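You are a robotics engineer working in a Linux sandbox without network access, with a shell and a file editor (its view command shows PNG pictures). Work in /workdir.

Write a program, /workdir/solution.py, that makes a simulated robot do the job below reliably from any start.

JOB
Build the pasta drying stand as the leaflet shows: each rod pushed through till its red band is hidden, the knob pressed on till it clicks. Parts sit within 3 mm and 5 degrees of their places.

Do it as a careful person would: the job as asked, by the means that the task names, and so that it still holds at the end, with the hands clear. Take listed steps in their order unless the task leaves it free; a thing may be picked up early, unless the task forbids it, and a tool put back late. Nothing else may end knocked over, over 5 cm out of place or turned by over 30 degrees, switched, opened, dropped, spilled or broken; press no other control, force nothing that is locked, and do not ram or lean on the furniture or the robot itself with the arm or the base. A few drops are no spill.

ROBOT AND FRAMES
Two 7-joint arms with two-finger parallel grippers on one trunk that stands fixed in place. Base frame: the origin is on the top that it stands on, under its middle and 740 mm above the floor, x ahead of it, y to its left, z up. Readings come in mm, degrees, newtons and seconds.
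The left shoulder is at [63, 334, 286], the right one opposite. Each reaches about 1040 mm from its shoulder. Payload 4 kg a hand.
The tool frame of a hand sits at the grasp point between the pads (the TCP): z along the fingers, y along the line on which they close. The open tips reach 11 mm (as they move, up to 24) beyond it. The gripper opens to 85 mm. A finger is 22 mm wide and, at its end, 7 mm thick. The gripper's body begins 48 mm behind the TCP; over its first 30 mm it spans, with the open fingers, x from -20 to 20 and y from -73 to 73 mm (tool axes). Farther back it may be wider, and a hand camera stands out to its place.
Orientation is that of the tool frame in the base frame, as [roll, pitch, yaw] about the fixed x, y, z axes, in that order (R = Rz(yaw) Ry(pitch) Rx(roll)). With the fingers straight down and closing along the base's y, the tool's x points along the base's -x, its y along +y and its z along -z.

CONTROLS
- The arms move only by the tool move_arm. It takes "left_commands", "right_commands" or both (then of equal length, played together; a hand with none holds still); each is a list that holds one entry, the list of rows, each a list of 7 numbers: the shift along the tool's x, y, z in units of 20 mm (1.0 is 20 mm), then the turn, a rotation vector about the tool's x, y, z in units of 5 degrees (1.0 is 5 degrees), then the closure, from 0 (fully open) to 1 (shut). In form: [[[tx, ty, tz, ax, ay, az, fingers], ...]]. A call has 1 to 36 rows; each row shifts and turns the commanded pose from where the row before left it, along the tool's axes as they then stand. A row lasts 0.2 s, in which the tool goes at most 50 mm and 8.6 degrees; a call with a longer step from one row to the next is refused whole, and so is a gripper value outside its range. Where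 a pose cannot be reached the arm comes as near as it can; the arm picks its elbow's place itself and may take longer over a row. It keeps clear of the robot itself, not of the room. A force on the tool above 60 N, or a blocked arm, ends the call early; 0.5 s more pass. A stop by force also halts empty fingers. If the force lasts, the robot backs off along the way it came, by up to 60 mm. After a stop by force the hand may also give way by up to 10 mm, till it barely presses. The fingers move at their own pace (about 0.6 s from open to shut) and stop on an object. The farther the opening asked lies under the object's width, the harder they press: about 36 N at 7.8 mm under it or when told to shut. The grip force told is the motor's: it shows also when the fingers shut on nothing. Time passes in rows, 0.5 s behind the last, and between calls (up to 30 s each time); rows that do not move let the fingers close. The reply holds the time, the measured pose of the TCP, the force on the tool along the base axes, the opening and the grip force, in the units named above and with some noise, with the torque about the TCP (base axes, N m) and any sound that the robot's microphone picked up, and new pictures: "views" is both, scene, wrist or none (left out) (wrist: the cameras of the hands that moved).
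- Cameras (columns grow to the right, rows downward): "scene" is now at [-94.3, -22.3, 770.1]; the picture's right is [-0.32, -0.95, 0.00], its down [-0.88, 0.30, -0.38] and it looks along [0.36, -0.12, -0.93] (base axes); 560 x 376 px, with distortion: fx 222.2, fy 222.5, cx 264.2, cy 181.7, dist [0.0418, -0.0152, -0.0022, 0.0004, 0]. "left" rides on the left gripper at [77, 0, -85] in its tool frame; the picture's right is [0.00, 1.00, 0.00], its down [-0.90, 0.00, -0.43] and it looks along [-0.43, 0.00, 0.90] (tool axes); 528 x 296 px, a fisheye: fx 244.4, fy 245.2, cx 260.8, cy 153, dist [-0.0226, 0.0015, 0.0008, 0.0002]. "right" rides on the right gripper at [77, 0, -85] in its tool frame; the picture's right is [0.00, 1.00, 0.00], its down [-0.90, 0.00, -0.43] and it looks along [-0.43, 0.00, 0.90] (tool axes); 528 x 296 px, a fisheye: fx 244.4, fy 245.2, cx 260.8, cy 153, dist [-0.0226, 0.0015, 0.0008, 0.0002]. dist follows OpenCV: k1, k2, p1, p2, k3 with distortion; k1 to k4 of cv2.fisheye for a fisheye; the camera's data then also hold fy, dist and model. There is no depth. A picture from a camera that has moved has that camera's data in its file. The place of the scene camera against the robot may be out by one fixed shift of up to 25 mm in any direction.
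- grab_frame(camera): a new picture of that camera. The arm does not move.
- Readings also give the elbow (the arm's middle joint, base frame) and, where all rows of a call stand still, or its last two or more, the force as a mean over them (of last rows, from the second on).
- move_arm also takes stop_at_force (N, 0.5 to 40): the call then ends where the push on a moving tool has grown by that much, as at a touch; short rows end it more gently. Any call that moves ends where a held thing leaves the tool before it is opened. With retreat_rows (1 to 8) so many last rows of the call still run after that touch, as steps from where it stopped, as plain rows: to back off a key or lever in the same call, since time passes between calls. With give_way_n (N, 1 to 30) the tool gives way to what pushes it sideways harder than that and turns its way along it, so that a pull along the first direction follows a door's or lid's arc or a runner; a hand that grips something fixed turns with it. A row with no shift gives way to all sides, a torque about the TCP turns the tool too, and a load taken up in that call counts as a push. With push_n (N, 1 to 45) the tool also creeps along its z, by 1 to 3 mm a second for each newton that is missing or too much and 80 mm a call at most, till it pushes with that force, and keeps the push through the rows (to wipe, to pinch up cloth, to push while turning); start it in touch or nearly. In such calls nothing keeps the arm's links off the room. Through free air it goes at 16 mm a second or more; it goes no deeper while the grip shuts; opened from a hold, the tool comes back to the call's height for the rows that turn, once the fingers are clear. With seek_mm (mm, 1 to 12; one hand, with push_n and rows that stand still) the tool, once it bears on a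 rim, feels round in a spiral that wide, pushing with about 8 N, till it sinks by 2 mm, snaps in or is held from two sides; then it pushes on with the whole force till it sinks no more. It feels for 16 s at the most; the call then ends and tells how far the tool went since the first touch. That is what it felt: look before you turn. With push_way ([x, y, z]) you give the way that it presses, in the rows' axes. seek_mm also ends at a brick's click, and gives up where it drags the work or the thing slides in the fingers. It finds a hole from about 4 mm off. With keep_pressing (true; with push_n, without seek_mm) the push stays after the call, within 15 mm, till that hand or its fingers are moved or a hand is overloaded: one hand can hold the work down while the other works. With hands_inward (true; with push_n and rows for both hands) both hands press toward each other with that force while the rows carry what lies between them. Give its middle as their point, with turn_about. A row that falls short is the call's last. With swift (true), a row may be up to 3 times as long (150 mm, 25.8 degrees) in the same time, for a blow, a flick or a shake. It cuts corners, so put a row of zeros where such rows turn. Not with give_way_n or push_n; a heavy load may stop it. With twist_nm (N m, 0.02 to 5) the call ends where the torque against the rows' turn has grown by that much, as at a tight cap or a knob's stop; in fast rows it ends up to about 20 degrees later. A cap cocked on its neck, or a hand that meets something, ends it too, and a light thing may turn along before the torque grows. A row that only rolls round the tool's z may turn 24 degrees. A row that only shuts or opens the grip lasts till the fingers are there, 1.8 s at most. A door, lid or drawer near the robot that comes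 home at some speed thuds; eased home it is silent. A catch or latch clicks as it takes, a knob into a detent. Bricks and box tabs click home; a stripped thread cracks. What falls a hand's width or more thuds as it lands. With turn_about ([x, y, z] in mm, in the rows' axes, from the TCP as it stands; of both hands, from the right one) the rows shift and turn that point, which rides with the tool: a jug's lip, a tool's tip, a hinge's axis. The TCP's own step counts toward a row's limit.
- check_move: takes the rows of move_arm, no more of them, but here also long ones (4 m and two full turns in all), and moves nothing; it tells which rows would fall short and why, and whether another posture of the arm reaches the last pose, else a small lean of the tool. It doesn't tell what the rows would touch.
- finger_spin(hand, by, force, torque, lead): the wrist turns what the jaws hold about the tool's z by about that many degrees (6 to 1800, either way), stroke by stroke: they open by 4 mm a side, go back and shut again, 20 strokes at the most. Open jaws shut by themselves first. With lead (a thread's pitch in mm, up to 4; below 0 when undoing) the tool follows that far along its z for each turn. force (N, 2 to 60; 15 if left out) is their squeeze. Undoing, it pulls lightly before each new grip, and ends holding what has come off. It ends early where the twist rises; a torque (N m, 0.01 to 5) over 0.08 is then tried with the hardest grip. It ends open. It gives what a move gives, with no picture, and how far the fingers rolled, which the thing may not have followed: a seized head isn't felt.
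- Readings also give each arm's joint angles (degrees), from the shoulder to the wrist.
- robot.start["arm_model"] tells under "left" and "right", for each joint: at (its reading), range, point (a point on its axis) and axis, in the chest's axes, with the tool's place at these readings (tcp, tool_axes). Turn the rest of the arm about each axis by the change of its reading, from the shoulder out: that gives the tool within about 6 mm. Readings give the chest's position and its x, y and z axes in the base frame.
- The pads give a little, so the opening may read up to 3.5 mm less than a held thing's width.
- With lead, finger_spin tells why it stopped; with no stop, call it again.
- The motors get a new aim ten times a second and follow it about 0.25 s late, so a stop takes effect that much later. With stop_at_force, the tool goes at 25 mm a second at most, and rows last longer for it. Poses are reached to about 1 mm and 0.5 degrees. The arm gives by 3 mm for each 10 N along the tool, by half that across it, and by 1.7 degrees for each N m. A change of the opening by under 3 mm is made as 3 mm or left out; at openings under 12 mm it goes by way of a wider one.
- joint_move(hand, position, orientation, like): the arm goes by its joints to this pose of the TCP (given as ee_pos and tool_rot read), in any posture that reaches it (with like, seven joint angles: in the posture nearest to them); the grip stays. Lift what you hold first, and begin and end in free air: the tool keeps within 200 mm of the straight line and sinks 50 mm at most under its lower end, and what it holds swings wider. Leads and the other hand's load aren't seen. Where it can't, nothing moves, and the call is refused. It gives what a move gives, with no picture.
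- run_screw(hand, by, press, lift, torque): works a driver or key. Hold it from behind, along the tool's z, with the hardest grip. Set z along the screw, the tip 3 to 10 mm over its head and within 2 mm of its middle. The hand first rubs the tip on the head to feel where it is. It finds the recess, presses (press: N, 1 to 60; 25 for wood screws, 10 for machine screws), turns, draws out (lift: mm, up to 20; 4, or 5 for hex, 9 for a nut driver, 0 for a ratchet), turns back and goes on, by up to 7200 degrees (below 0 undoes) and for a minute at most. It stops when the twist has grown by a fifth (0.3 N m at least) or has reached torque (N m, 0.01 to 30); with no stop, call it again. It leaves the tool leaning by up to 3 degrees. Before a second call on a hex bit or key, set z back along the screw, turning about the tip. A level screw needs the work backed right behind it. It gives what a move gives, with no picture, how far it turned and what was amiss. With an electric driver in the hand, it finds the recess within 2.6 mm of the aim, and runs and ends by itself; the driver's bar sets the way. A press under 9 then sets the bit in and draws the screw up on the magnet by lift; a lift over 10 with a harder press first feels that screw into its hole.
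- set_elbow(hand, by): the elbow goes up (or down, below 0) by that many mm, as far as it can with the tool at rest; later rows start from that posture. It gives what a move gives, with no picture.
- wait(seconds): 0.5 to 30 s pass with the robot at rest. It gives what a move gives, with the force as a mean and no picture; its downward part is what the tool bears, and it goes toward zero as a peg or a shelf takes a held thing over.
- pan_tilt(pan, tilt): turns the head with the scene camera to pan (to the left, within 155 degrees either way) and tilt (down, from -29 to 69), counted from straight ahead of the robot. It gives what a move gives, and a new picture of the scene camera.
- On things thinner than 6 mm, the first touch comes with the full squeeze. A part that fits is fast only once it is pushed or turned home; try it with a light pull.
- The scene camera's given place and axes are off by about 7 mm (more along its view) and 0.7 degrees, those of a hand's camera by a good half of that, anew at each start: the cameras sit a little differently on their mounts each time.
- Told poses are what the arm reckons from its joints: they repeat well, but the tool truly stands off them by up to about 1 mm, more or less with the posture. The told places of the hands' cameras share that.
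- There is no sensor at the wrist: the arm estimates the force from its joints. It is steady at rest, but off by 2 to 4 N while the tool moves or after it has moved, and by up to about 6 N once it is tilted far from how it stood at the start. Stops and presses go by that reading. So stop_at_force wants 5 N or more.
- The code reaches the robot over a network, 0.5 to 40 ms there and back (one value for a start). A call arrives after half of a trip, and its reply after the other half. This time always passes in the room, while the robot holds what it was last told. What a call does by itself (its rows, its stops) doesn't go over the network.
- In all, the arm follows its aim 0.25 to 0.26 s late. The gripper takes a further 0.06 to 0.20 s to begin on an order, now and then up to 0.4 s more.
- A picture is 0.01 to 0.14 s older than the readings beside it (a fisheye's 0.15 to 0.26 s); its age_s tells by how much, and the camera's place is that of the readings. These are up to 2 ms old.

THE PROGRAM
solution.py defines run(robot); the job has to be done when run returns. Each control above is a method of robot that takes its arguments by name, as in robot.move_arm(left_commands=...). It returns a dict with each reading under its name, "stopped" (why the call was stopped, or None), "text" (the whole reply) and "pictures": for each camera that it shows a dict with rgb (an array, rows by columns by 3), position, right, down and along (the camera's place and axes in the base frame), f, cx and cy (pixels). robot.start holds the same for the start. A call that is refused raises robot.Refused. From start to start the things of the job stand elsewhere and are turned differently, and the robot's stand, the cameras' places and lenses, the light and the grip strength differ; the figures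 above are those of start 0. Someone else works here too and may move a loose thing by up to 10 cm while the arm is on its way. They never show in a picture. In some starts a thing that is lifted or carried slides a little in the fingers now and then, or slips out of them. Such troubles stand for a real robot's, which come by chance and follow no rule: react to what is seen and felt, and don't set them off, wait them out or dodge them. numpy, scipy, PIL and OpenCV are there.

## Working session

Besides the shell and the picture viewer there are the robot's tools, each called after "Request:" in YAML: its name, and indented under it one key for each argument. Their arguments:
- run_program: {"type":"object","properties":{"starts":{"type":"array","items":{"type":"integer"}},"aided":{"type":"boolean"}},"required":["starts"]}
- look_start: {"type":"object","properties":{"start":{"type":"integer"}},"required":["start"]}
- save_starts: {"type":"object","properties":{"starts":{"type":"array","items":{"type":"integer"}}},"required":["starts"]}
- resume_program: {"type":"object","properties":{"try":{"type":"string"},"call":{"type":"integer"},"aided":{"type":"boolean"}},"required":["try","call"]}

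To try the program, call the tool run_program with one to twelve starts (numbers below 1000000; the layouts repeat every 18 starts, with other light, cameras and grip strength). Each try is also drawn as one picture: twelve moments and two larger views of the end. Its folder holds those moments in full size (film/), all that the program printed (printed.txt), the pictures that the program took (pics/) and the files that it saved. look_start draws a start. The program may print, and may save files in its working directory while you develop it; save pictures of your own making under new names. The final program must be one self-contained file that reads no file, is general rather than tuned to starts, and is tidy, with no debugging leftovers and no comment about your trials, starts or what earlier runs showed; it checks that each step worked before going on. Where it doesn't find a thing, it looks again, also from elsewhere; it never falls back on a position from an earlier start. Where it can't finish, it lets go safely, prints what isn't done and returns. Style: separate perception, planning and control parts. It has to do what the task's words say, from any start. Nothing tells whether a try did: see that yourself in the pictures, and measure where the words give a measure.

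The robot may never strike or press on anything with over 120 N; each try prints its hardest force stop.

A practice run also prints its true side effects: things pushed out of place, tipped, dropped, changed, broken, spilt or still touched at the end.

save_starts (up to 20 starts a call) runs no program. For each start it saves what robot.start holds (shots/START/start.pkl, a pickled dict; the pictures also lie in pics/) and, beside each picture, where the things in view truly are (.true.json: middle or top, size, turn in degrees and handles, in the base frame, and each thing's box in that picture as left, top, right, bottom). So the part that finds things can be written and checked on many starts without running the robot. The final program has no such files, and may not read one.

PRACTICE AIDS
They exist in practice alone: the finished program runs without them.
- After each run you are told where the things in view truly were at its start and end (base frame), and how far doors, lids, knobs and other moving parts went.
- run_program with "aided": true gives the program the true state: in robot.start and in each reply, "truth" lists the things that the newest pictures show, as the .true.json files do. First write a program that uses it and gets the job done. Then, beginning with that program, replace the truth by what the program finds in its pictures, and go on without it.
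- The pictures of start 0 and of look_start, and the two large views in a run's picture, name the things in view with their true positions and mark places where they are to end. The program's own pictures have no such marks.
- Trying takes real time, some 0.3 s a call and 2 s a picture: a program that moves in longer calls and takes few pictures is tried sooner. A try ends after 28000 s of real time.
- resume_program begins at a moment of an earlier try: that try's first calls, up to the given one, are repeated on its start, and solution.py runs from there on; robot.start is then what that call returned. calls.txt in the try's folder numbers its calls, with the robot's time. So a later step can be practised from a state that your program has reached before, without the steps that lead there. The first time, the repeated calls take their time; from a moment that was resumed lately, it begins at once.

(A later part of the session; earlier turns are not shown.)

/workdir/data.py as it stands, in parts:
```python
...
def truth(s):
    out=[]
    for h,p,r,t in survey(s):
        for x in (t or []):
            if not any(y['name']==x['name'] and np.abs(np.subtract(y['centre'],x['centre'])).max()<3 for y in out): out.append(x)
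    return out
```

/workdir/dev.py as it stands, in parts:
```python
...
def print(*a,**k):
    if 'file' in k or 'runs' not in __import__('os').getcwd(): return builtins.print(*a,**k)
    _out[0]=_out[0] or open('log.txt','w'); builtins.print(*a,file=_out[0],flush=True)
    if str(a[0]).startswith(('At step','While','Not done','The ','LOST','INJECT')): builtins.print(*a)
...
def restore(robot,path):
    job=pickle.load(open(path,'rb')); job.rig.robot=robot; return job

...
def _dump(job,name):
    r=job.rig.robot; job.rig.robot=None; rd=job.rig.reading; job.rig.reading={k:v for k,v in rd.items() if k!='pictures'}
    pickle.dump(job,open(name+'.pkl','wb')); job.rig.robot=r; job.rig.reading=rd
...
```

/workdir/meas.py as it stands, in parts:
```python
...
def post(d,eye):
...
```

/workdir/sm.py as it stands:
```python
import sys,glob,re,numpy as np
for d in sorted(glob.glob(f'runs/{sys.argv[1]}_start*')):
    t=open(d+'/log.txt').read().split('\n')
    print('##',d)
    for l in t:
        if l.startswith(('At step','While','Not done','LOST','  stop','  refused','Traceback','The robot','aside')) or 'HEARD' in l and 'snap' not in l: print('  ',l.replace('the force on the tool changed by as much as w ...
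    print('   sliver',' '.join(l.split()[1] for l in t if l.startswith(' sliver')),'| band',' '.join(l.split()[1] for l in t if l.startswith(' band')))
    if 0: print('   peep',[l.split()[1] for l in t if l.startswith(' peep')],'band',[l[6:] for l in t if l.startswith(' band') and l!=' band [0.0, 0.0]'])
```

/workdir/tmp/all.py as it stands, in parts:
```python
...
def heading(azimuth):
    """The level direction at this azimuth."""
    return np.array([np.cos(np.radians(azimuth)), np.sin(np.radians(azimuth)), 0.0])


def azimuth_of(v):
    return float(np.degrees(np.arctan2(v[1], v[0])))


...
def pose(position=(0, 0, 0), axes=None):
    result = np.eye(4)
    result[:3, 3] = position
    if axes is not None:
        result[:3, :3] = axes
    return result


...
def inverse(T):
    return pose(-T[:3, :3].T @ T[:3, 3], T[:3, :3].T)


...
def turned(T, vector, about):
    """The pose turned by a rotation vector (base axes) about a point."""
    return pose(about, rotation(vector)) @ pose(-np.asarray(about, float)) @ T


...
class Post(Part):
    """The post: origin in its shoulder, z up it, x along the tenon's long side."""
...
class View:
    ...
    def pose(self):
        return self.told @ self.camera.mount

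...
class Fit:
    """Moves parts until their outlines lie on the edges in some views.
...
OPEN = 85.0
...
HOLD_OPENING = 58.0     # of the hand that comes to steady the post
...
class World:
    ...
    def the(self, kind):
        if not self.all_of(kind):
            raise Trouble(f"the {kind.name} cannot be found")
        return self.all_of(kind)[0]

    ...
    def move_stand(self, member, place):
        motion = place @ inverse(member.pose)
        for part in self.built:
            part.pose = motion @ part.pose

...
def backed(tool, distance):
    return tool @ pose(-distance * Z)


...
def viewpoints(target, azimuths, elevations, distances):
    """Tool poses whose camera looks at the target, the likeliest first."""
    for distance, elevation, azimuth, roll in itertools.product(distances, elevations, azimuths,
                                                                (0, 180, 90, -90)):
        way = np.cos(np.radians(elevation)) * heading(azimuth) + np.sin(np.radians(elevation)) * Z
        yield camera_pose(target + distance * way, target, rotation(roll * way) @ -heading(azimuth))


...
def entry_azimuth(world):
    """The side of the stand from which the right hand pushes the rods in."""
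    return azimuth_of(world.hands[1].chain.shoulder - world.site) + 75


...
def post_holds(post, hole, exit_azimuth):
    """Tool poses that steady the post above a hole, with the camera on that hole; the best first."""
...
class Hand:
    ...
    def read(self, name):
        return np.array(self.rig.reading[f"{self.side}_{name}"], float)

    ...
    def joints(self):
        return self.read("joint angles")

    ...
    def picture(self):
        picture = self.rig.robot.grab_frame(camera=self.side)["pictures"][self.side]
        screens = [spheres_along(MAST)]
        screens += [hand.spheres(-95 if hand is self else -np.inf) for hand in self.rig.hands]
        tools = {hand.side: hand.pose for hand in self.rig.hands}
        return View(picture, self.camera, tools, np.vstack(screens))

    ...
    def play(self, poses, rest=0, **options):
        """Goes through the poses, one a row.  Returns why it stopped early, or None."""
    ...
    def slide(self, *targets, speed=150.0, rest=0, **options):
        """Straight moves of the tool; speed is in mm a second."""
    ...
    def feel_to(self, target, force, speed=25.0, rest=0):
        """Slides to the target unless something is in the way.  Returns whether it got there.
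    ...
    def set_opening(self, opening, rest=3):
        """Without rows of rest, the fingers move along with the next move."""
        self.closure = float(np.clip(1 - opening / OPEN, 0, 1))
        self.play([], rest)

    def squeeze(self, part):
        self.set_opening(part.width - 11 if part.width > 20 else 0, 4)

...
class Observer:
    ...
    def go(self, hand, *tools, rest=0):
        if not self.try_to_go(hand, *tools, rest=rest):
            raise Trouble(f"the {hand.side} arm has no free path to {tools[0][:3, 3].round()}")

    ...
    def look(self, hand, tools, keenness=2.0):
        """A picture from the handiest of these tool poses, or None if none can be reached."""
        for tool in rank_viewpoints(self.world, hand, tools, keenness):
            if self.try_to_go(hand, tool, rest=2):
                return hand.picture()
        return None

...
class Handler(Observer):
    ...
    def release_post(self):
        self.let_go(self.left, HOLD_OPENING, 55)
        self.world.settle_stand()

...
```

Request:
run_program:
  starts: [120,108,110,113,114,115]
  aided: true

```text
start 120: the program ran to its end; ended at 769 s after 471 calls; force stops 0; side effects: none; picture: runs/026_start120/film.png
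truly, at the start (base frame, mm): lower foot bar middle [104.0, -227.0, 15.0], turned 2.0 degrees; upper foot bar middle [288.0, -36.0, 15.0], turned -119.0 degrees; drilled post middle [219.0, 162.0, 27.0], turned 90.0 degrees; drying rod middle [228.0, -734.0, 6.0], turned -173.0 degrees; drying rod middle [225.0, -627.0, 18.0], turned 180.0 degrees; drying rod middle [225.0, -598.0, 18.0], turned 180.0 degrees; drying rod middle [225.0, -569.0, 18.0], turned 180.0 degrees; drying rod middle [225.0, -541.0, 18.0], turned 180.0 degrees; drying rod middle [225.0, -512.0, 18.0], turned 180.0 degrees; drying rod middle [225.0, -483.0, 18.0], turned 180.0 degrees; drying rod middle [225.0, -454.0, 18.0], turned 180.0 degrees; drying rod middle [225.0, -425.0, 18.0], turned 180.0 degrees; acorn knob middle [357.0, -311.0, 17.0], turned -39.0 degrees
truly, at the end (base frame, mm): lower foot bar middle [273.0, -63.0, 15.0], turned 147.0 degrees; upper foot bar middle [273.0, -63.0, 15.0], turned 57.0 degrees; drilled post middle [273.0, -63.0, 174.0], turned -35.0 degrees; drying rod middle [273.0, -62.0, 311.0], turned 125.0 degrees; drying rod middle [273.0, -63.0, 291.0], turned 105.0 degrees; drying rod middle [273.0, -62.0, 271.0], turned 85.0 degrees; drying rod middle [273.0, -63.0, 251.0], turned 65.0 degrees; drying rod middle [271.0, -65.0, 231.0], turned 45.0 degrees; drying rod middle [274.0, -62.0, 211.0], turned 25.0 degrees; drying rod middle [272.0, -63.0, 191.0], turned 5.0 degrees; drying rod middle [271.0, -63.0, 171.0], turned -15.0 degrees; drying rod middle [272.0, -62.0, 151.0], turned -35.0 degrees; acorn knob middle [273.0, -63.0, 353.0], turned 44.0 degrees; brood frame middle [135.0, 711.0, 65.0], turned 90.0 degrees
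The stand is built.

start 108: the program ran to its end; ended at 782 s after 485 calls; force stops 0; side effects: none; picture: runs/026_start108/film.png
truly, at the start (base frame, mm): lower foot bar middle [212.0, -261.0, 15.0], turned 124.0 degrees; upper foot bar middle [192.0, -4.0, 15.0], turned -40.0 degrees; drilled post middle [319.0, 162.0, 27.0], turned 90.0 degrees; drying rod middle [325.0, -657.0, 18.0], turned 180.0 degrees; drying rod middle [246.0, -760.0, 6.0], turned 156.0 degrees; drying rod middle [325.0, -598.0, 18.0], turned 180.0 degrees; drying rod middle [325.0, -569.0, 18.0], turned 180.0 degrees; drying rod middle [325.0, -541.0, 18.0], turned 180.0 degrees; drying rod middle [325.0, -512.0, 18.0], turned 180.0 degrees; drying rod middle [325.0, -483.0, 18.0], turned 180.0 degrees; drying rod middle [325.0, -454.0, 18.0], turned 180.0 degrees; drying rod middle [423.0, -293.0, 6.0], turned -65.0 degrees; acorn knob middle [409.0, 70.0, 17.0], turned 48.0 degrees
truly, at the end (base frame, mm): lower foot bar middle [363.0, -161.0, 15.0], turned 126.0 degrees; upper foot bar middle [363.0, -161.0, 15.0], turned 36.0 degrees; drilled post middle [364.0, -161.0, 174.0], turned 124.0 degrees; drying rod middle [364.0, -162.0, 291.0], turned 85.0 degrees; drying rod middle [363.0, -160.0, 311.0], turned -76.0 degrees; drying rod middle [364.0, -161.0, 271.0], turned 65.0 degrees; drying rod middle [364.0, -161.0, 231.0], turned 25.0 degrees; drying rod middle [364.0, -160.0, 251.0], turned 45.0 degrees; drying rod middle [364.0, -161.0, 211.0], turned 6.0 degrees; drying rod middle [363.0, -161.0, 191.0], turned -14.0 degrees; drying rod middle [364.0, -161.0, 171.0], turned -34.0 degrees; drying rod middle [363.0, -161.0, 151.0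], turned 125.0 degrees; acorn knob middle [364.0, -161.0, 353.0], turned 142.0 degrees; brood frame middle [235.0, 711.0, 65.0], turned 90.0 degrees
The stand is built.

start 110: the program ran to its end; ended at 737 s after 456 calls; force stops 0; side effects: none; picture: runs/026_start110/film.png
truly, at the start (base frame, mm): lower foot bar middle [248.0, -190.0, 15.0], turned 74.0 degrees; upper foot bar middle [216.0, 62.0, 15.0], turned 170.0 degrees; drilled post middle [319.0, 162.0, 27.0], turned 90.0 degrees; drying rod middle [325.0, -657.0, 18.0], turned 180.0 degrees; drying rod middle [325.0, -627.0, 18.0], turned 180.0 degrees; drying rod middle [325.0, -598.0, 18.0], turned 180.0 degrees; drying rod middle [325.0, -569.0, 18.0], turned 180.0 degrees; drying rod middle [325.0, -541.0, 18.0], turned 180.0 degrees; drying rod middle [325.0, -512.0, 18.0], turned 180.0 degrees; drying rod middle [325.0, -483.0, 18.0], turned 180.0 degrees; drying rod middle [325.0, -734.0, 6.0], turned -6.0 degrees; drying rod middle [440.0, -312.0, 6.0], turned 67.0 degrees; acorn knob middle [455.0, -64.0, 17.0], turned 45.0 degrees
truly, at the end (base frame, mm): lower foot bar middle [304.0, -80.0, 15.0], turned 143.0 degrees; upper foot bar middle [304.0, -80.0, 15.0], turned -127.0 degrees; drilled post middle [304.0, -80.0, 174.0], turned -39.0 degrees; drying rod middle [304.0, -78.0, 291.0], turned 101.0 degrees; drying rod middle [305.0, -80.0, 271.0], turned 81.0 degrees; drying rod middle [304.0, -80.0, 231.0], turned 41.0 degrees; drying rod middle [305.0, -79.0, 251.0], turned 62.0 degrees; drying rod middle [307.0, -79.0, 211.0], turned 21.0 degrees; drying rod middle [306.0, -80.0, 191.0], turned 1.0 degrees; drying rod middle [304.0, -79.0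, 171.0], turned -19.0 degrees; drying rod middle [304.0, -79.0, 311.0], turned -59.0 degrees; drying rod middle [306.0, -81.0, 151.0], turned 141.0 degrees; acorn knob middle [304.0, -80.0, 353.0], turned 63.0 degrees; brood frame middle [235.0, 711.0, 65.0], turned 90.0 degrees
The stand is built.

start 113: the program ran to its end; ended at 681 s after 429 calls; force stops 0; side effects: none; picture: runs/026_start113/film.png
truly, at the start (base frame, mm): lower foot bar middle [243.0, -50.0, 15.0], turned -112.0 degrees; upper foot bar middle [275.0, 164.0, 15.0], turned 4.0 degrees; drilled post middle [269.0, 262.0, 27.0], turned 90.0 degrees; drying rod middle [162.0, -658.0, 6.0], turned 22.0 degrees; drying rod middle [275.0, -527.0, 18.0], turned 180.0 degrees; drying rod middle [275.0, -498.0, 18.0], turned 180.0 degrees; drying rod middle [211.0, -468.0, 16.0], turned 0.0 degrees; drying rod middle [275.0, -441.0, 18.0], turned 180.0 degrees; drying rod middle [275.0, -412.0, 18.0], turned 180.0 degrees; drying rod middle [275.0, -383.0, 18.0], turned 180.0 degrees; drying rod middle [275.0, -354.0, 18.0], turned 180.0 degrees; drying rod middle [275.0, -325.0, 18.0], turned 180.0 degrees; acorn knob middle [335.0, -257.0, 17.0], turned -67.0 degrees
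truly, at the end (base frame, mm): lower foot bar middle [303.0, -19.0, 15.0], turned -30.0 degrees; upper foot bar middle [303.0, -19.0, 15.0], turned -120.0 degrees; drilled post middle [303.0, -19.0, 174.0], turned -32.0 degrees; drying rod middle [303.0, -18.0, 311.0], turned -52.0 degrees; drying rod middle [303.0, -18.0, 271.0], turned 88.0 degrees; drying rod middle [303.0, -20.0, 251.0], turned 69.0 degrees; drying rod middle [303.0, -18.0, 291.0], turned -73.0 degrees; drying rod middle [303.0, -19.0, 231.0], turned 49.0 degrees; drying rod middle [302.0, -19.0, 211.0], turned 29.0 degrees; drying rod middle [304.0, -18.0, 191.0], turned 9.0 degrees; drying rod middle [302.0, -19.0, 171.0], turned -11.0 degrees; drying rod middle [304.0, -19.0, 151.0], turned -31.0 degrees; acorn knob middle [303.0, -19.0, 353.0], turned -29.0 degrees
The stand is built.

start 114: the program ran to its end; ended at 833 s after 520 calls; force stops 0; side effects: none; picture: runs/026_start114/film.png
truly, at the start (base frame, mm): lower foot bar middle [193.0, -135.0, 15.0], turned 160.0 degrees; upper foot bar middle [276.0, 126.0, 15.0], turned 172.0 degrees; drilled post middle [219.0, 212.0, 27.0], turned 90.0 degrees; drying rod middle [225.0, -607.0, 18.0], turned 180.0 degrees; drying rod middle [225.0, -577.0, 18.0], turned 180.0 degrees; drying rod middle [225.0, -548.0, 18.0], turned 180.0 degrees; drying rod middle [225.0, -519.0, 18.0], turned 180.0 degrees; drying rod middle [241.0, -695.0, 6.0], turned -5.0 degrees; drying rod middle [225.0, -462.0, 18.0], turned 180.0 degrees; drying rod middle [225.0, -433.0, 18.0], turned 180.0 degrees; drying rod middle [225.0, -404.0, 18.0], turned 180.0 degrees; drying rod middle [242.0, -245.0, 6.0], turned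 -2.0 degrees; acorn knob middle [165.0, -21.0, 17.0], turned 155.0 degrees; leaflet middle [-110.0, -595.0, 133.0], turned 86.0 degrees
truly, at the end (base frame, mm): lower foot bar middle [275.0, -90.0, 15.0], turned 144.0 degrees; upper foot bar middle [275.0, -90.0, 15.0], turned -126.0 degrees; drilled post middle [275.0, -90.0, 174.0], turned -38.0 degrees; drying rod middle [275.0, -89.0, 291.0], turned 103.0 degrees; drying rod middle [275.0, -90.0, 271.0], turned 83.0 degrees; drying rod middle [276.0, -89.0, 251.0], turned 63.0 degrees; drying rod middle [275.0, -90.0, 231.0], turned 42.0 degrees; drying rod middle [275.0, -89.0, 311.0], turned -58.0 degrees; drying rod middle [275.0, -90.0, 211.0], turned 22.0 degrees; drying rod middle [275.0, -90.0, 171.0], turned -17.0 degrees; drying rod middle [275.0, -90.0, 191.0], turned 3.0 degrees; drying rod middle [276.0, -91.0, 151.0], turned 143.0 degrees; acorn knob middle [275.0, -90.0, 353.0], turned 34.0 degrees
At step 5: the rod does not go into its hole.
The stand is built.

start 115: the program ran to its end; ended at 747 s after 469 calls; force stops 0; side effects: none; picture: runs/026_start115/film.png
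truly, at the start (base frame, mm): lower foot bar middle [171.0, -208.0, 15.0], turned 102.0 degrees; upper foot bar middle [212.0, 32.0, 15.0], turned -16.0 degrees; drilled post middle [219.0, 162.0, 27.0], turned 90.0 degrees; drying rod middle [247.0, -717.0, 6.0], turned 11.0 degrees; drying rod middle [225.0, -627.0, 18.0], turned 180.0 degrees; drying rod middle [225.0, -598.0, 18.0], turned 180.0 degrees; drying rod middle [225.0, -569.0, 18.0], turned 180.0 degrees; drying rod middle [225.0, -541.0, 18.0], turned 180.0 degrees; drying rod middle [225.0, -512.0, 18.0], turned 180.0 degrees; drying rod middle [225.0, -483.0, 18.0], turned 180.0 degrees; drying rod middle [225.0, -454.0, 18.0], turned 180.0 degrees; drying rod middle [225.0, -425.0, 18.0], turned 180.0 degrees; acorn knob middle [303.0, -194.0, 17.0], turned -13.0 degrees; leaflet middle [-176.0, -520.0, 133.0], turned 98.0 degrees
truly, at the end (base frame, mm): lower foot bar middle [272.0, -100.0, 15.0], turned 142.0 degrees; upper foot bar middle [273.0, -101.0, 15.0], turned 52.0 degrees; drilled post middle [273.0, -101.0, 174.0], turned -39.0 degrees; drying rod middle [273.0, -100.0, 311.0], turned -59.0 degrees; drying rod middle [273.0, -100.0, 291.0], turned 102.0 degrees; drying rod middle [273.0, -101.0, 271.0], turned 81.0 degrees; drying rod middle [275.0, -99.0, 231.0], turned 41.0 degrees; drying rod middle [273.0, -100.0, 251.0], turned 62.0 degrees; drying rod middle [273.0, -100.0, 211.0], turned 20.0 degrees; drying rod middle [273.0, -101.0, 191.0], turned 1.0 degrees; drying rod middle [271.0, -100.0, 171.0], turned -20.0 degrees; drying rod middle [273.0, -101.0, 151.0], turned -39.0 degrees; acorn knob middle [273.0, -101.0, 353.0], turned 14.0 degrees; brood frame middle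 [135.0, 711.0, 65.0], turned 90.0 degrees
The stand is built.
```

```bash
cd /workdir; python3 sm.py 026; cat > tr.py <<'EOF'
import sys,glob,json,numpy as np
for d in sorted(glob.glob(f'runs/{sys.argv[1]}_start*')):
    H={}
    steps=[float(l.split()[5]) for l in open(d+'/log.txt') if l.startswith('== step')]
    for l in open(d+'/truth.txt'):
        t,T=json.loads(l); post=[x for x in T if x[0]=='drilled post']
        if not post: continue
        for n,c,yaw,tilt in T:
            if n=='drying rod' and c[2]>140 and np.hypot(c[0]-post[0][1][0],c[1]-post[0][1][1])<9:
                i=round((c[2]-151)/20)
                if t<steps[3+i]-4.5: continue
                a=np.radians(yaw); u=np.array([np.cos(a),np.sin(a)])
                if i not in H: H[i]=[np.sign(u@[-.6,.8]),{}]
                k=int(np.searchsorted(steps,t-0.01))
                H[i][1].setdefault(k,[]).append(H[i][0]*u@(np.array(c[:2])-post[0][1][:2]))
    print(d)
    for i in sorted(H): print('  ',i+1,' '*6*i,' '.join(f'{np.mean(v):5.1f}' for k,v in sorted(H[i][1].items())))
EOF
python3 tr.py 026
```

```text
## runs/026_start108
   aside rod [360.  30.   6.]
     refused right [  7.  29. -14. 105.  64. -21.  31.] 80.0
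     stop right stopped in row 9 (right hand): F 7.07 0.21 [2.1 0.  0.9] 11.5 425.2
   sliver 1.67 1.91 0.59 1.71 1.35 1.73 0.95 0.57 1.78 | band 2.34 1.82 0.67 1.31 1.51 1.24 1.21 0.48 1.87
## runs/026_start110
   aside knob [456. 246.  17.]
     stop left stopped in row 3 (left hand): F 6.39 0.25 [-1.3  0.2  0.3] 33.7 75.3
   sliver 2.3 1.66 1.33 1.23 1.77 0.89 1.32 0.77 1.08 1.86 | band 2.19 1.45 0.73 1.74 1.1 1.48 0.85 1.33 2.27
## runs/026_start113
   sliver 1.67 1.05 1.37 1.14 0.7 1.16 1.41 1.74 1.84 | band 1.25 1.04 1.29 0.45 0.9 1.44 1.63 2.28 2.36
## runs/026_start114
   aside knob [300. 294.  17.]
     stop left stopped in row 3 (left hand): F 4.96 0.41 [-3.   0.9 -1. ] 33.6 73.0
   At step 5: the rod does not go into its hole.
     stop right stopped in row 8 (right hand): F 4.11 0.29 [ 1.4 -0.3 -1.1] 11.5 312.0
     stop right stopped in row 9 (right hand): F 6.6 0.37 [ 2.3 -1.1 -0.4] 11.5 487.1
   sliver 1.72 1.71 1.75 0.96 1.38 2.08 1.33 1.3 1.46 | band 2.36 1.26 1.53 1.2 1.14 2.18 1.01 1.5 2.06
## runs/026_start115
   aside knob [ 360. -366.   17.]
     stop right stopped in row 3 (right hand): F 67.36 0.25 [2.  0.8 0.6] 11.5 403.8
   sliver 1.06 2.13 1.57 0.84 1.46 1.9 0.46 1.66 1.76 0.89 | band 0.91 1.51 0.66 1.16 2.04 0.72 1.23 1.92 1.53
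## runs/026_start120
   aside upper foot bar [276. 246.  15.]
     stop left stopped in row 7 (left hand): F 9.96 0.11 [-0.3  0.9 -1.2] 33.5 730.0
   sliver 2.11 2.19 1.83 0.62 1.46 1.45 0.88 2.1 1.11 2.06 1.61 | band 1.7 1.15 1.47 1.84 1.47 2.39 1.71 1.66 1.81
runs/026_start108
   1    1.0   0.6   0.2   0.4   0.2   0.0   0.5   0.5  -0.4  -0.5  -0.6
   2          0.6   0.9   1.3   1.3   1.3   0.9   1.2   0.2   0.1   0.0
   3                0.0   0.4   0.0   0.0   0.0  -0.0  -0.8  -0.9  -1.0
   4                      0.3   0.0   0.7   0.1   0.0   0.1   0.2   0.0
   5                            0.6   0.2   0.3  -0.5  -0.1   0.1   0.0
   6                                  1.2   0.8   0.0   0.6   0.8   0.7
   7                                       -0.2  -0.8  -0.2  -0.2   0.0
   8                                             -1.0  -0.7  -1.0  -1.0
   9                                                    1.2   1.2   1.2
runs/026_start110
   1    1.4   1.1   1.2   1.3   2.0   1.9   2.0   1.9   2.3   2.1   2.2
   2          1.0   0.2  -0.0  -0.1   0.4   0.2   0.1   0.1  -0.2  -0.3
   3                0.3   0.9   1.1   1.3   1.3   2.0   2.0   1.8   2.0
   4                      1.4   1.9   2.9   2.6   3.4   3.2   3.3   3.2
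   5                           -0.2  -0.1   0.1   0.3   0.5   0.1   0.0
   6                                  1.2   1.0   1.1   1.4   1.4   1.4
   7                                       -0.2   0.6   0.1   0.2   0.2
   8                                              0.6   0.9   1.8   2.0
   9                                                    0.7   0.8   0.9
runs/026_start113
   1   -0.8  -0.0   0.1   0.1   0.5   1.1   0.7   0.2   0.8   0.8   0.9
   2         -0.2  -1.0  -1.7  -0.9  -0.2  -0.9  -0.8  -0.8  -1.0  -1.0
   3               -0.5  -0.0   0.0   0.7   0.7   0.5   1.2   1.1   1.1
   4                     -0.5   0.1  -0.8  -0.5  -0.9  -0.9  -0.8  -0.9
   5                            0.0  -0.0   0.0   0.3   0.1   0.1   0.0
   6                                 -0.2  -0.9  -0.7  -0.8  -0.8  -0.9
   7                                        0.0   0.5   1.0   1.0   1.0
   8                                              0.7   0.9   0.9   1.0
   9                                                    0.8   0.8   0.8
runs/026_start114
   1    0.1   0.2   0.8   0.8   0.7   0.9   1.0   1.2   1.1   1.4   1.4
   2          0.0   0.0   0.0   0.0   0.0  -0.3  -0.0  -0.2   0.0   0.0
   3               -0.4   0.2  -0.0   0.0   0.1  -0.2  -0.0   0.0   0.0
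   4                     -0.4  -0.2  -1.0  -0.7  -0.8  -0.3   0.0   0.0
   5                           -0.4  -1.1  -0.2   0.0   0.0   0.0   0.0
   6                                  0.0   0.8   1.0   2.0   1.3   1.3
   7                                       -0.6  -0.3   0.8   0.1   0.0
   8                                              0.0   0.7   0.9   1.0
   9                                                    0.1   0.1   0.8
runs/026_start115
   1    0.5   0.1  -0.0   0.2   0.3   0.2   0.1   0.2  -0.0   0.0   0.0
   2         -0.5  -0.2  -0.3  -0.8  -1.7  -1.1  -1.1  -1.4  -1.5  -2.2
   3               -0.2  -0.5  -0.0   0.3   1.3   1.0   1.0   0.8   0.0
   4                      0.6   0.9   0.3   0.8   0.9   1.4   1.8   0.3
   5                            0.7   1.0   2.2   2.8   2.4   3.2   2.8
   6                                  0.2   0.8   0.2   0.2   1.1   0.9
   7                                        0.5  -0.7  -0.7   0.0   0.0
   8                                              0.9   0.9   0.9   1.0
   9                                                    0.1   0.3   0.9
runs/026_start120
   1    0.6   0.3  -0.0  -0.5  -1.0  -0.9  -1.0  -1.0  -1.3  -1.4  -1.4
   2         -0.2  -0.3  -1.1  -1.5  -2.0  -1.8  -2.2  -2.0  -2.0  -1.9
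   3                0.0  -0.2  -0.4   0.0   0.0  -0.5  -0.9  -1.0  -1.0
   4                     -0.3   0.2   0.2   0.7   0.7   1.0   1.3   1.3
   5                           -0.6  -1.1  -1.8  -2.6  -2.9  -2.9  -2.8
   6                                  0.8  -0.0   0.4   0.4   0.0   0.0
   7                                       -0.4  -0.0   0.2   0.9   1.0
   8                                             -0.4  -0.2   0.0   0.0
   9                                                    0.4   0.8   0.8
```

```bash
cd /workdir && cat > tr2.py <<'EOF'
import sys,glob,json,numpy as np
R=[]
for d in sorted(glob.glob(f'runs/{sys.argv[1]}_start*')):
    steps=[float(l.split()[5]) for l in open(d+'/log.txt') if l.startswith('== step')]
    W={float(l.split()[0]):float(l.split(']')[4].split()[0]) for l in open(d+'/joints.txt')}
    H={}
    for l in open(d+'/truth.txt'):
        t,T=json.loads(l); post=[x for x in T if x[0]=='drilled post']
        if not post: continue
        for n,c,yaw,tilt in T:
            if n=='drying rod' and c[2]>140 and np.hypot(c[0]-post[0][1][0],c[1]-post[0][1][1])<9:
                i=round((c[2]-151)/20)
                if t<steps[3+i]-4.5 or t>steps[11]: continue
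                a=np.radians(yaw); u=np.array([np.cos(a),np.sin(a)])
                if i not in H: H[i]=[np.sign(u@[-.6,.8]),[]]
                H[i][1].append((t,W[t]<40,H[i][0]*u@(np.array(c[:2])-post[0][1][:2])))
    for i,(s,h) in H.items():
        h=np.array(h)
        if i>5: continue
        slope=np.polyfit(h[:,0],h[:,2],1)[0]*50
        if abs(slope)<0.17: continue
        for a,b in zip(h,h[1:]): R.append((int(a[1])*2+int(b[1]),np.sign(slope)*(b[2]-a[2]),b[0]-a[0]))
        print(d,i+1,round(slope,2))
R=np.array(R)
for k,n in enumerate(['free-free','grip+turn','release','holding']): m=R[:,0]==k; print(n,m.sum(),R[m,1].sum().round(1),R[m,2].sum().round())
EOF
python3 tr2.py 026; grep -n -B22 "does not go into its hole" runs/026_start114/log.txt | cut -c1-130;  grep -n -B6 -A3 "67.36" runs/026_start115/log.txt | cut -c1-130
```

```text
runs/026_start108 5 -0.19
runs/026_start110 3 0.24
runs/026_start110 4 0.32
runs/026_start110 5 0.18
runs/026_start113 3 0.23
runs/026_start113 4 -0.19
runs/026_start114 5 0.29
runs/026_start114 6 0.59
runs/026_start115 2 -0.2
runs/026_start115 3 0.33
runs/026_start115 5 0.5
runs/026_start115 6 -0.23
runs/026_start120 1 -0.21
runs/026_start120 2 -0.27
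runs/026_start120 4 0.23
runs/026_start120 5 -0.61
free-free 348 0.0 541.0
grip+turn 83 21.0 142.0
release 99 -0.1 150.0
holding 1447 -2.2 3259.0
54- rod [ 0.16  0.   -0.42 -0.    0.04  0.03] 232/262 14/14 26/30 | 172/220 121/189
55- rod [ 0.44 -0.36  0.05  0.08 -0.14 -0.07] 65/87 14/14 10/10 | 57/84 26/48
56- peep 5.72 -5.44 [ 1.8 -0.5 -0.6]
57-  settle -0.38
58- sliver 1.72
59- band 2.36
60-== step 4 done at 275.2 cpu 53
61-steady -20.95 [274.85 -92.   220.16] 167.57 -0.64
62- post [0.3  0.8  0.29] [-0.03  0.02 -0.58] 93/97 74/84
63- post [ 0.27 -0.42  0.64] [ 0.13 -0.08  0.72] 56/67 38/63
64-take rod right [ 225. -405.   19.] 18.61 22 284.5
65-check rod [ 0.2   0.   -0.21] 67/69 7/7 10/10
66- hold [ 0.06  0.86  0.75 -0.2  -1.34  0.25] 19/24 7/7 12.0
67- hold [ 2.7   1.16 -4.17 -0.01 -3.47 -0.57] 14/20 7/7 11.5
68-pivot 8.25 31.95
69- rod [ 0.37  0.99  1.76 -0.22 -1.31 -0.52] 30/100 7/14 0/10 | 60/73 41/63
70- hold [ 1.23 -0.44 -2.49  0.09 -1.89 -0.5 ] 9/22 7/7 11.5
71-pivot 3.75 24.42
72- rod [-0.87 -0.19  3.56  0.01 -1.64 -0.18] 34/103 7/8 0/10 | 52/80 40/63
73- hold [ 1.13 -0.36 -2.07  0.05 -2.06 -0.09] 10/24 7/7 11.5
74-pivot 3.0 34.33
75- rod [ 0.08  0.23  2.15 -0.06 -0.89 -0.18] 35/99 8/9 0/10 | 56/77 41/63
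76:At step 5: the rod does not go into its hole.
100- hold [-0.22  0.82 -0.74 -0.21 -2.36  0.24] 20/28 7/7 11.5
101- hold [ 0.73  0.27  0.41 -0.06 -1.83  0.03] 18/28 7/7 11.5
102-pivot 2.25 45.67
103- rod [ 0.04 -0.76 -0.5   0.1   0.61  0.31] 68/102 7/7 7/10 | 49/68 45/63
104- rod [-2.17 -0.41  1.73  0.18 -0.18 -0.8 ] 128/178 15/22 15/20 | 85/120 84/126
105- rod [-0.94 -0.12  1.81  0.05 -0.44 -0.15] 166/253 15/25 18/30 | 120/175 131/189
106:  stop right stopped in row 3 (right hand): the force on the tool changed by as much as was asked; the commanded pose now lies
107- hold [ 2.15  1.1  -0.48 -0.36 -1.14  0.41] 13/26 7/7 11.5
108-pivot 0.75 46.15
109- rod [ 1.27 -0.38 -2.69  0.01  1.03  0.57] 66/104 7/7 7/10 | 51/66 44/63
```

```bash
cd /workdir && cat > cn.py <<'EOF'
import sys
d,key=sys.argv[1],sys.argv[2]
t=[l for l in open(d+'/log.txt') if l.startswith(key)][0].split(); t=float(t[t.index('at')+1])
print([l.strip() for l in open(d+'/calls.txt') if l[0].isdigit() and abs(float(l.split()[1])-t)<1.6],t)
EOF
python3 cn.py runs/026_start120 "== step 12"; head -3 runs/026_start120/calls.txt
cat > tmp/x1.py <<'EOF'
exec(open('/workdir/dev.py').read())
def offs(job,robot):
    out=[]
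    r=robot.grab_frame(camera='scene'); T=r['truth']; T=T['things'] if isinstance(T,dict) else T
    post=[x for x in T if x['name']=='drilled post'][0]
    o=np.full(9,np.nan)
    for x in T:
        if x['name']=='drying rod':
            i=round((x['centre'][2]-151)/20); u=heading(x['yaw'])[:2]
            o[i]=u@(np.array(x['centre'][:2])-post['centre'][:2])
    return o,post['centre'],post['yaw']
def run(robot):
    job=restore(robot,'/workdir/runs/026_start120/step12.pkl'); job.rig.reading=robot.start
    w,hand=job.world,job.left; post=w.the(Post); hole=Post.holes[8]
    def cycle(turn,rate,close,ease=False):
        p=copy.copy(post)
        tool=post_holds(post,hole,entry_azimuth(w)+180+10)[0]
        hand.set_opening(HOLD_OPENING,0); job.go(hand,backed(tool,55),tool,rest=2)
        hold=inverse(tool)@post.pose
        post.filled=9
        seen=copy.copy(post); Fit({seen:[4,4,.5,.2,.2,.1]},[hand.picture()],7.,among=w.built[3:]); w.move_stand(post,seen.pose)
        tool=post.pose@inverse(hold); hand.slide(backed(tool,25),speed=80); hand.feel_to(tool,6)
        if close=='soft':
            for o in (44,41,38,35,32,26): hand.set_opening(o,1)
        else: hand.squeeze(post)
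        hand.steadying=True; hold=inverse(hand.pose)@post.pose
        if turn:
            s=np.linspace(0,1,2+int(abs(turn)/rate))[1:]
            if ease: s=(1-np.cos(np.pi*s))/2
            hand.play([turned(tool,x*turn*Z,post.centre) for x in s],rest=2)
        w.move_stand(post,hand.pose@hold); f=hand.force
        job.release_post(); return f
    for name,a in (('grip',(0,1,'hard')),('turn',(-20,2.5,'hard')),('slow',(-20,0.8,'hard',True)),('softslow',(-20,0.8,'soft',True)),('softturn',(-20,2.5,'soft'))):
        o0=offs(job,robot)[0]
        for k in range(8):
            f=cycle(*a); o,c,y=offs(job,robot); print(name,o.round(1),c,y,f)
        builtins.print(name,(o-o0).round(1),np.sqrt(np.nanmean((o-o0)**2)).round(2))
EOF
cp tmp/x1.py solution.py
```

```text
['427 668.7 s move_arm', '428 670.3 s move_arm'] 670.3
1 3.4 s move_arm
2 3.5 s grab_frame
3 7.6 s move_arm
```

Request:
resume_program:
  try: "026_start120"
  call: 428
  aided: true

```text
start 120: the program ran to its end; ended at 1307 s after 460 calls; force stops 0; side effects: none; picture: runs/027_start120/film.png
truly, at the start (base frame, mm): lower foot bar middle [104.0, -227.0, 15.0], turned 2.0 degrees; upper foot bar middle [288.0, -36.0, 15.0], turned -119.0 degrees; drilled post middle [219.0, 162.0, 27.0], turned 90.0 degrees; drying rod middle [228.0, -734.0, 6.0], turned -173.0 degrees; drying rod middle [225.0, -627.0, 18.0], turned 180.0 degrees; drying rod middle [225.0, -598.0, 18.0], turned 180.0 degrees; drying rod middle [225.0, -569.0, 18.0], turned 180.0 degrees; drying rod middle [225.0, -541.0, 18.0], turned 180.0 degrees; drying rod middle [225.0, -512.0, 18.0], turned 180.0 degrees; drying rod middle [225.0, -483.0, 18.0], turned 180.0 degrees; drying rod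 middle [225.0, -454.0, 18.0], turned 180.0 degrees; drying rod middle [225.0, -425.0, 18.0], turned 180.0 degrees; acorn knob middle [357.0, -311.0, 17.0], turned -39.0 degrees
truly, at the end (base frame, mm): lower foot bar middle [252.0, 29.0, 15.0], turned 61.0 degrees; upper foot bar middle [253.0, 29.0, 15.0], turned -29.0 degrees; drilled post middle [253.0, 29.0, 174.0], turned -119.0 degrees; drying rod middle [270.0, 43.0, 311.0], turned 39.0 degrees; drying rod middle [267.0, 34.0, 291.0], turned 20.0 degrees; drying rod middle [261.0, 29.0, 271.0], turned -1.0 degrees; drying rod middle [257.0, 27.0, 251.0], turned -21.0 degrees; drying rod middle [252.0, 28.0, 231.0], turned -40.0 degrees; drying rod middle [255.0, 25.0, 211.0], turned -59.0 degrees; drying rod middle [253.0, 27.0, 191.0], turned -79.0 degrees; drying rod middle [253.0, 31.0, 171.0], turned -99.0 degrees; drying rod middle [253.0, 30.0, 151.0], turned -119.0 degrees; acorn knob middle [357.0, -311.0, 17.0], turned -39.0 degrees
grip [-0.8 -0.3  0.   2.2  0.   0.   3.9  4.1  6.3] 2.95
turn [ 0.   0.8  2.   0.5  2.8  4.2  5.8 11.9 10.3] 5.88
slow [ 1.2 -0.8  0.4  0.4 -1.  -2.1 -4.1 -2.6 -2.2] 2.0
softslow [-0.4 -0.  -0.4 -0.3  0.1  0.7 -0.1 -0.4  8.2] 2.76
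softturn [ 0.5  0.3  1.   0.3  0.7  1.6  1.3  1.9 -1.4] 1.15
```

```bash
cd /workdir && grep -E "^(grip|turn|slow|soft|  stop)" runs/027_start120/log.txt | cut -c1-150
```

```text
grip [-1.4 -2.2  0.   1.4 -2.8  0.   2.   1.9  2.2] [273.0, -63.0, 174.0] -33.0 [-0.9  0.5  1. ]
grip [-1.4 -2.2 -1.   1.4 -2.8  0.   2.   2.2  3.6] [273.0, -63.0, 174.0] -32.0 [-1.7  0.4  3.1]
grip [-1.4 -2.2 -1.   2.7 -2.1  0.9  3.   3.2  5. ] [273.0, -63.0, 174.0] -32.0 [-0.8 -0.4 -1.2]
grip [-1.4 -2.2 -1.   2.7 -3.5  0.9  3.   3.2  5. ] [273.0, -63.0, 174.0] -32.0 [-2.1  1.1  1.8]
grip [-1.4 -3.1 -1.   3.1 -3.5  1.9  4.   4.1  5. ] [273.0, -63.0, 174.0] -32.0 [-1.7 -0.2  2.2]
grip [-2.2 -2.2 -1.   3.6 -3.5  0.4  4.   4.1  6.4] [273.0, -63.0, 174.0] -32.0 [-1.1 -0.2  1.3]
grip [-1.4 -2.2 -0.9  3.6 -3.5  1.3  4.   4.1  6.4] [273.0, -63.0, 174.0] -32.0 [-1.9  0.9  1. ]
grip [-2.2 -2.2 -1.   3.6 -2.8  0.   5.   4.1  7.2] [273.0, -63.0, 174.0] -32.0 [-2.1  0.6  1.1]
turn [-1.4 -2.2 -1.   3.  -3.6 -0.8  4.1  4.   6.7] [272.0, -59.0, 174.0] -50.0 [-2.   1.3  4.2]
turn [-1.4 -2.2 -1.   3.  -3.5  0.7  5.8  8.2 13.3] [272.0, -57.0, 174.0] -58.0 [-1.1  0.5  3. ]
turn [-0.9 -1.4  0.9  4.1 -2.2  1.6  7.8  9.7 14. ] [272.0, -55.0, 174.0] -65.0 [-1.8  0.8  4.2]
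  stop left stopped in row 5 (left hand): the force on the tool changed by as much as was asked; the commanded pose now lies on the row's line, as far
  stop left stopped in row 1 (left hand): the force on the tool changed by as much as was asked; the commanded pose now lies on the row's line, as far
turn [-2.2 -2.8  0.   3.2 -2.   2.2  9.9 13.4 18. ] [274.0, -53.0, 174.0] -74.0 [-2.7  0.6  9.8]
  stop left stopped in row 5 (left hand): the force on the tool changed by as much as was asked; the commanded pose now lies on the row's line, as far
  stop left stopped in row 2 (left hand): the force on the tool changed by as much as was asked; the commanded pose now lies on the row's line, as far
turn [-2.  -1.9  1.4  3.6 -1.   3.  11.2 15.5 21.9] [277.0, -48.0, 174.0] -92.0 [-2.5  1.5 16.2]
turn [-2.2 -2.   1.3  4.2  0.   4.  11.2 15.3 17. ] [280.0, -45.0, 174.0] -109.0 [-2.5  2.4  5.7]
turn [-1.4 -1.   1.   4.5  0.   4.9 11.  15.3 16.1] [280.0, -42.0, 174.0] -125.0 [-0.5  1.1  0.6]
turn [-2.2 -1.4  1.   4.1  0.   4.2 10.8 16.  17.4] [278.0, -40.0, 174.0] -144.0 [0.5 0.4 0. ]
slow [-1.9 -2.2  0.8  3.9  0.   4.5 10.6 16.2 17. ] [275.0, -38.0, 174.0] -163.0 [-0.7  0.7 -0.7]
slow [-2.  -2.2  1.4  4.5  0.   4.1 11.2 16.3 17.1] [272.0, -36.0, 174.0] 178.0 [ 0.   0.7 -0.7]
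slow [-1.9 -2.   2.2  5.   0.   4.1 10.2 16.1 16.4] [270.0, -33.0, 174.0] 160.0 [-1.7  1.7  1. ]
slow [-2.2 -1.9  2.   4.5  0.   4.5 10.  15.5 16.4] [267.0, -30.0, 174.0] 145.0 [-0.2  0.6 -1.3]
slow [-1.4 -2.2  2.2  5.  -0.5  4.2  9.8 16.  14.9] [266.0, -26.0, 174.0] 127.0 [0.3 0.3 0.2]
slow [-1.4 -2.2  1.   4.  -0.9  3.5  8.9 14.1 13.3] [266.0, -24.0, 174.0] 122.0 [-1.9 -1.1  2.4]
slow [-1.3 -2.2  0.8  3.9 -0.9  2.7  5.6 13.9 15. ] [267.0, -20.0, 174.0] 108.0 [-2.7 -0.5  5. ]
slow [-1.  -2.2  1.4  4.5 -1.   2.1  6.7 13.4 15.2] [266.0, -16.0, 174.0] 89.0 [-1.9  1.   0.9]
softslow [-1.9 -3.   0.9  3.5 -1.3  3.   6.1 13.6 19.2] [268.0, -12.0, 174.0] 72.0 [-1.9  1.6  6. ]
softslow [-1.7 -2.   1.   3.6 -1.4  2.2  6.  12.6 22.2] [269.0, -9.0, 174.0] 57.0 [-2.2 -0.5  5.2]
softslow [-2.  -2.2  1.   3.1 -1.7  2.2  6.3 14.  23.1] [268.0, -7.0, 174.0] 38.0 [-1.1 -0.3  2.3]
softslow [-2.2 -2.2  0.9  3.9 -1.   3.6  7.  13.9 22. ] [267.0, -5.0, 174.0] 20.0 [-1.7  2.3  3.1]
softslow [-2.  -2.2  0.7  3.1 -2.1  2.2  6.4 13.6 22.1] [264.0, -2.0, 174.0] 2.0 [-0.7  0.   0.9]
softslow [-2.  -2.1  0.9  3.6 -1.3  3.   6.3 12.8 22.5] [261.0, 0.0, 174.0] -12.0 [-1.4  0.3 -0.5]
softslow [-1.4 -2.   1.   3.6 -1.4  3.2  7.  13.6 22.2] [259.0, 3.0, 174.0] -32.0 [-1.5  1.1  1.3]
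softslow [-1.4 -2.2  1.   4.1 -0.9  2.8  6.6 13.  23.4] [258.0, 7.0, 174.0] -50.0 [-0.9 -0.2 -0.6]
softturn [-1.4 -2.2  1.   4.  -0.9  2.8  6.7 13.2 27.7] [258.0, 10.0, 174.0] -59.0 [-1.2  1.7  1.5]
softturn [-1.3 -2.8  0.9  4.  -1.   4.2  7.8 14.6 27.2] [259.0, 12.0, 174.0] -66.0 [-0.5  0.6  7. ]
softturn [-1.  -2.2  1.4  4.1 -1.   4.   8.5 14.7 27. ] [260.0, 15.0, 174.0] -75.0 [-1.9  1.7  9.1]
  stop left stopped in row 5 (left hand): the force on the tool changed by as much as was asked; the commanded pose now lies on the row's line, as far
  stop left stopped in row 1 (left hand): the force on the tool changed by as much as was asked; the commanded pose now lies on the row's line, as far
softturn [-2.  -3.1  1.5  5.  -0.1  5.4 10.  15.8 23.8] [258.0, 16.0, 174.0] -83.0 [-1.4 -1.3  7.3]
  stop left stopped in row 1 (left hand): the held thing left the tool; the commanded pose is now the measured one 4.01 0.56 [-2.4 -0.1  1.9] 41.5 123
softturn [-1.  -2.   2.2  4.2  0.3  5.   9.1 15.  22.5] [262.0, 20.0, 174.0] -100.0 [-2.5  2.6 12.1]
softturn [-1.3 -2.   2.2  5.   0.5  5.3  9.  15.2 21.9] [263.0, 23.0, 174.0] -114.0 [-1.   1.5  3.9]
softturn [-1.3 -2.1  2.2  5.   0.   5.4  9.  15.2 22.7] [257.0, 26.0, 174.0] -116.0 [-2.7  2.2  3.7]
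softturn [-0.9 -2.   2.   4.5 -0.1  4.5  8.  14.9 22. ] [253.0, 29.0, 174.0] -119.0 [-2.   0.7  3. ]
```

```bash
cd /workdir && for s in 120 110 115; do python3 cn.py runs/026_start$s "== step 13"; done
cat > tmp/x2.py <<'EOF'
exec(open('/workdir/dev.py').read())
import os
def run(robot):
    job=restore(robot,'/workdir/runs/026_start'+os.getcwd().split('start')[-1]+'/step13.pkl'); job.rig.reading=robot.start
    w=job.world; c=w.the(Post).pose[:3,3]*[1,1,0]+231*Z; views=[]
    for hand in job.hands:
        hand.set_opening(OPEN,0); a=azimuth_of(hand.chain.shoulder-c)
        for el,d,az in ((80,340,(0,40,-40,90,-90,180)),(62,340,(60,90,45)),(62,340,(-60,-90,-45)),(62,340,(180,150,-150))):
            v=job.look(hand,viewpoints(c,a+np.array(az),(el,),(d,d+40)),1.0)
            builtins.print(hand.side,el,v and (v.eye-c).round(),job.rig.reading['time'])
            if v: views.append(v)
    job.views=views; _dump(job,'insp')
EOF
cp tmp/x2.py solution.py
```

```text
['469 755.4 s move_arm'] 755.4
['454 725.0 s move_arm'] 725.0
['467 736.0 s move_arm'] 736.0
```

Request:
resume_program:
  try: "026_start120"
  call: 469

```text
start 120: the program ran to its end; ended at 795 s after 16 calls; force stops 0; side effects: none; picture: runs/028_start120/film.png
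truly, at the start (base frame, mm): lower foot bar middle [104.0, -227.0, 15.0], turned 2.0 degrees; upper foot bar middle [288.0, -36.0, 15.0], turned -119.0 degrees; drilled post middle [219.0, 162.0, 27.0], turned 90.0 degrees; drying rod middle [228.0, -734.0, 6.0], turned -173.0 degrees; drying rod middle [225.0, -627.0, 18.0], turned 180.0 degrees; drying rod middle [225.0, -598.0, 18.0], turned 180.0 degrees; drying rod middle [225.0, -569.0, 18.0], turned 180.0 degrees; drying rod middle [225.0, -541.0, 18.0], turned 180.0 degrees; drying rod middle [225.0, -512.0, 18.0], turned 180.0 degrees; drying rod middle [225.0, -483.0, 18.0], turned 180.0 degrees; drying rod middle [225.0, -454.0, 18.0], turned 180.0 degrees; drying rod middle [225.0, -425.0, 18.0], turned 180.0 degrees; acorn knob middle [357.0, -311.0, 17.0], turned -39.0 degrees
truly, at the end (base frame, mm): lower foot bar middle [273.0, -63.0, 15.0], turned 147.0 degrees; upper foot bar middle [273.0, -63.0, 15.0], turned 57.0 degrees; drilled post middle [273.0, -63.0, 174.0], turned -35.0 degrees; drying rod middle [273.0, -62.0, 311.0], turned 125.0 degrees; drying rod middle [273.0, -63.0, 291.0], turned 105.0 degrees; drying rod middle [273.0, -62.0, 271.0], turned 85.0 degrees; drying rod middle [273.0, -63.0, 251.0], turned 65.0 degrees; drying rod middle [271.0, -65.0, 231.0], turned 45.0 degrees; drying rod middle [274.0, -62.0, 211.0], turned 25.0 degrees; drying rod middle [272.0, -63.0, 191.0], turned 5.0 degrees; drying rod middle [271.0, -63.0, 171.0], turned -15.0 degrees; drying rod middle [272.0, -62.0, 151.0], turned -35.0 degrees; acorn knob middle [273.0, -63.0, 353.0], turned 44.0 degrees; brood frame middle [135.0, 711.0, 65.0], turned 90.0 degrees
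left 80 [-25.  50. 330.] 759.2
left 62 [-149.   42.  296.] 769.6
left 62 [ 86. 135. 295.] 773.7
left 62 None 773.7
right 80 [  7. -60. 335.] 778.4
right 62 [ 128. -103.  299.] 781.1
right 62 [-157.   30.  301.] 786.0
right 62 [ 30. 158. 301.] 794.7
```

Request:
resume_program:
  try: "026_start110"
  call: 454

```text
start 110: the program ran to its end; ended at 765 s after 16 calls; force stops 0; side effects: none; picture: runs/029_start110/film.png
truly, at the start (base frame, mm): lower foot bar middle [248.0, -190.0, 15.0], turned 74.0 degrees; upper foot bar middle [216.0, 62.0, 15.0], turned 170.0 degrees; drilled post middle [319.0, 162.0, 27.0], turned 90.0 degrees; drying rod middle [325.0, -657.0, 18.0], turned 180.0 degrees; drying rod middle [325.0, -627.0, 18.0], turned 180.0 degrees; drying rod middle [325.0, -598.0, 18.0], turned 180.0 degrees; drying rod middle [325.0, -569.0, 18.0], turned 180.0 degrees; drying rod middle [325.0, -541.0, 18.0], turned 180.0 degrees; drying rod middle [325.0, -512.0, 18.0], turned 180.0 degrees; drying rod middle [325.0, -483.0, 18.0], turned 180.0 degrees; drying rod middle [325.0, -734.0, 6.0], turned -6.0 degrees; drying rod middle [440.0, -312.0, 6.0], turned 67.0 degrees; acorn knob middle [455.0, -64.0, 17.0], turned 45.0 degrees
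truly, at the end (base frame, mm): lower foot bar middle [304.0, -80.0, 15.0], turned 143.0 degrees; upper foot bar middle [304.0, -80.0, 15.0], turned -127.0 degrees; drilled post middle [304.0, -80.0, 174.0], turned -39.0 degrees; drying rod middle [304.0, -78.0, 291.0], turned 101.0 degrees; drying rod middle [305.0, -80.0, 271.0], turned 81.0 degrees; drying rod middle [304.0, -80.0, 231.0], turned 41.0 degrees; drying rod middle [305.0, -79.0, 251.0], turned 62.0 degrees; drying rod middle [307.0, -79.0, 211.0], turned 21.0 degrees; drying rod middle [306.0, -80.0, 191.0], turned 1.0 degrees; drying rod middle [304.0, -79.0, 171.0], turned -19.0 degrees; drying rod middle [304.0, -79.0, 311.0], turned -59.0 degrees; drying rod middle [306.0, -81.0, 151.0], turned 141.0 degrees; acorn knob middle [304.0, -80.0, 353.0], turned 63.0 degrees
left 80 [-26.  49. 329.] 727.3
left 62 [-152.   35.  295.] 740.5
left 62 [ 80. 138. 293.] 744.5
left 62 None 744.5
right 80 [ -1. -59. 335.] 748.9
right 62 [ 116. -115.  299.] 751.7
right 62 [-153.   44.  301.] 756.7
right 62 [ 45. 153. 300.] 765.3
```

Request:
resume_program:
  try: "026_start115"
  call: 467

```text
start 115: the program ran to its end; ended at 766 s after 15 calls; force stops 0; side effects: none; picture: runs/030_start115/film.png
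truly, at the start (base frame, mm): lower foot bar middle [171.0, -208.0, 15.0], turned 102.0 degrees; upper foot bar middle [212.0, 32.0, 15.0], turned -16.0 degrees; drilled post middle [219.0, 162.0, 27.0], turned 90.0 degrees; drying rod middle [247.0, -717.0, 6.0], turned 11.0 degrees; drying rod middle [225.0, -627.0, 18.0], turned 180.0 degrees; drying rod middle [225.0, -598.0, 18.0], turned 180.0 degrees; drying rod middle [225.0, -569.0, 18.0], turned 180.0 degrees; drying rod middle [225.0, -541.0, 18.0], turned 180.0 degrees; drying rod middle [225.0, -512.0, 18.0], turned 180.0 degrees; drying rod middle [225.0, -483.0, 18.0], turned 180.0 degrees; drying rod middle [225.0, -454.0, 18.0], turned 180.0 degrees; drying rod middle [225.0, -425.0, 18.0], turned 180.0 degrees; acorn knob middle [303.0, -194.0, 17.0], turned -13.0 degrees; leaflet middle [-176.0, -520.0, 133.0], turned 98.0 degrees
truly, at the end (base frame, mm): lower foot bar middle [272.0, -100.0, 15.0], turned 142.0 degrees; upper foot bar middle [273.0, -101.0, 15.0], turned 52.0 degrees; drilled post middle [273.0, -101.0, 174.0], turned -39.0 degrees; drying rod middle [273.0, -100.0, 311.0], turned -59.0 degrees; drying rod middle [273.0, -100.0, 291.0], turned 102.0 degrees; drying rod middle [273.0, -101.0, 271.0], turned 81.0 degrees; drying rod middle [275.0, -99.0, 231.0], turned 41.0 degrees; drying rod middle [273.0, -100.0, 251.0], turned 62.0 degrees; drying rod middle [273.0, -100.0, 211.0], turned 20.0 degrees; drying rod middle [273.0, -101.0, 191.0], turned 1.0 degrees; drying rod middle [271.0, -100.0, 171.0], turned -20.0 degrees; drying rod middle [273.0, -101.0, 151.0], turned -39.0 degrees; acorn knob middle [273.0, -101.0, 353.0], turned 14.0 degrees
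left 80 [-25.  56. 336.] 738.7
left 62 [-147.   54.  302.] 741.4
left 62 [ 88. 136. 301.] 745.3
left 62 None 745.3
right 80 [ -6. -64. 336.] 749.0
right 62 [ 112. -114.  302.] 751.8
right 62 [-154.   34.  303.] 756.7
right 62 [107. 115. 302.] 766.4
```

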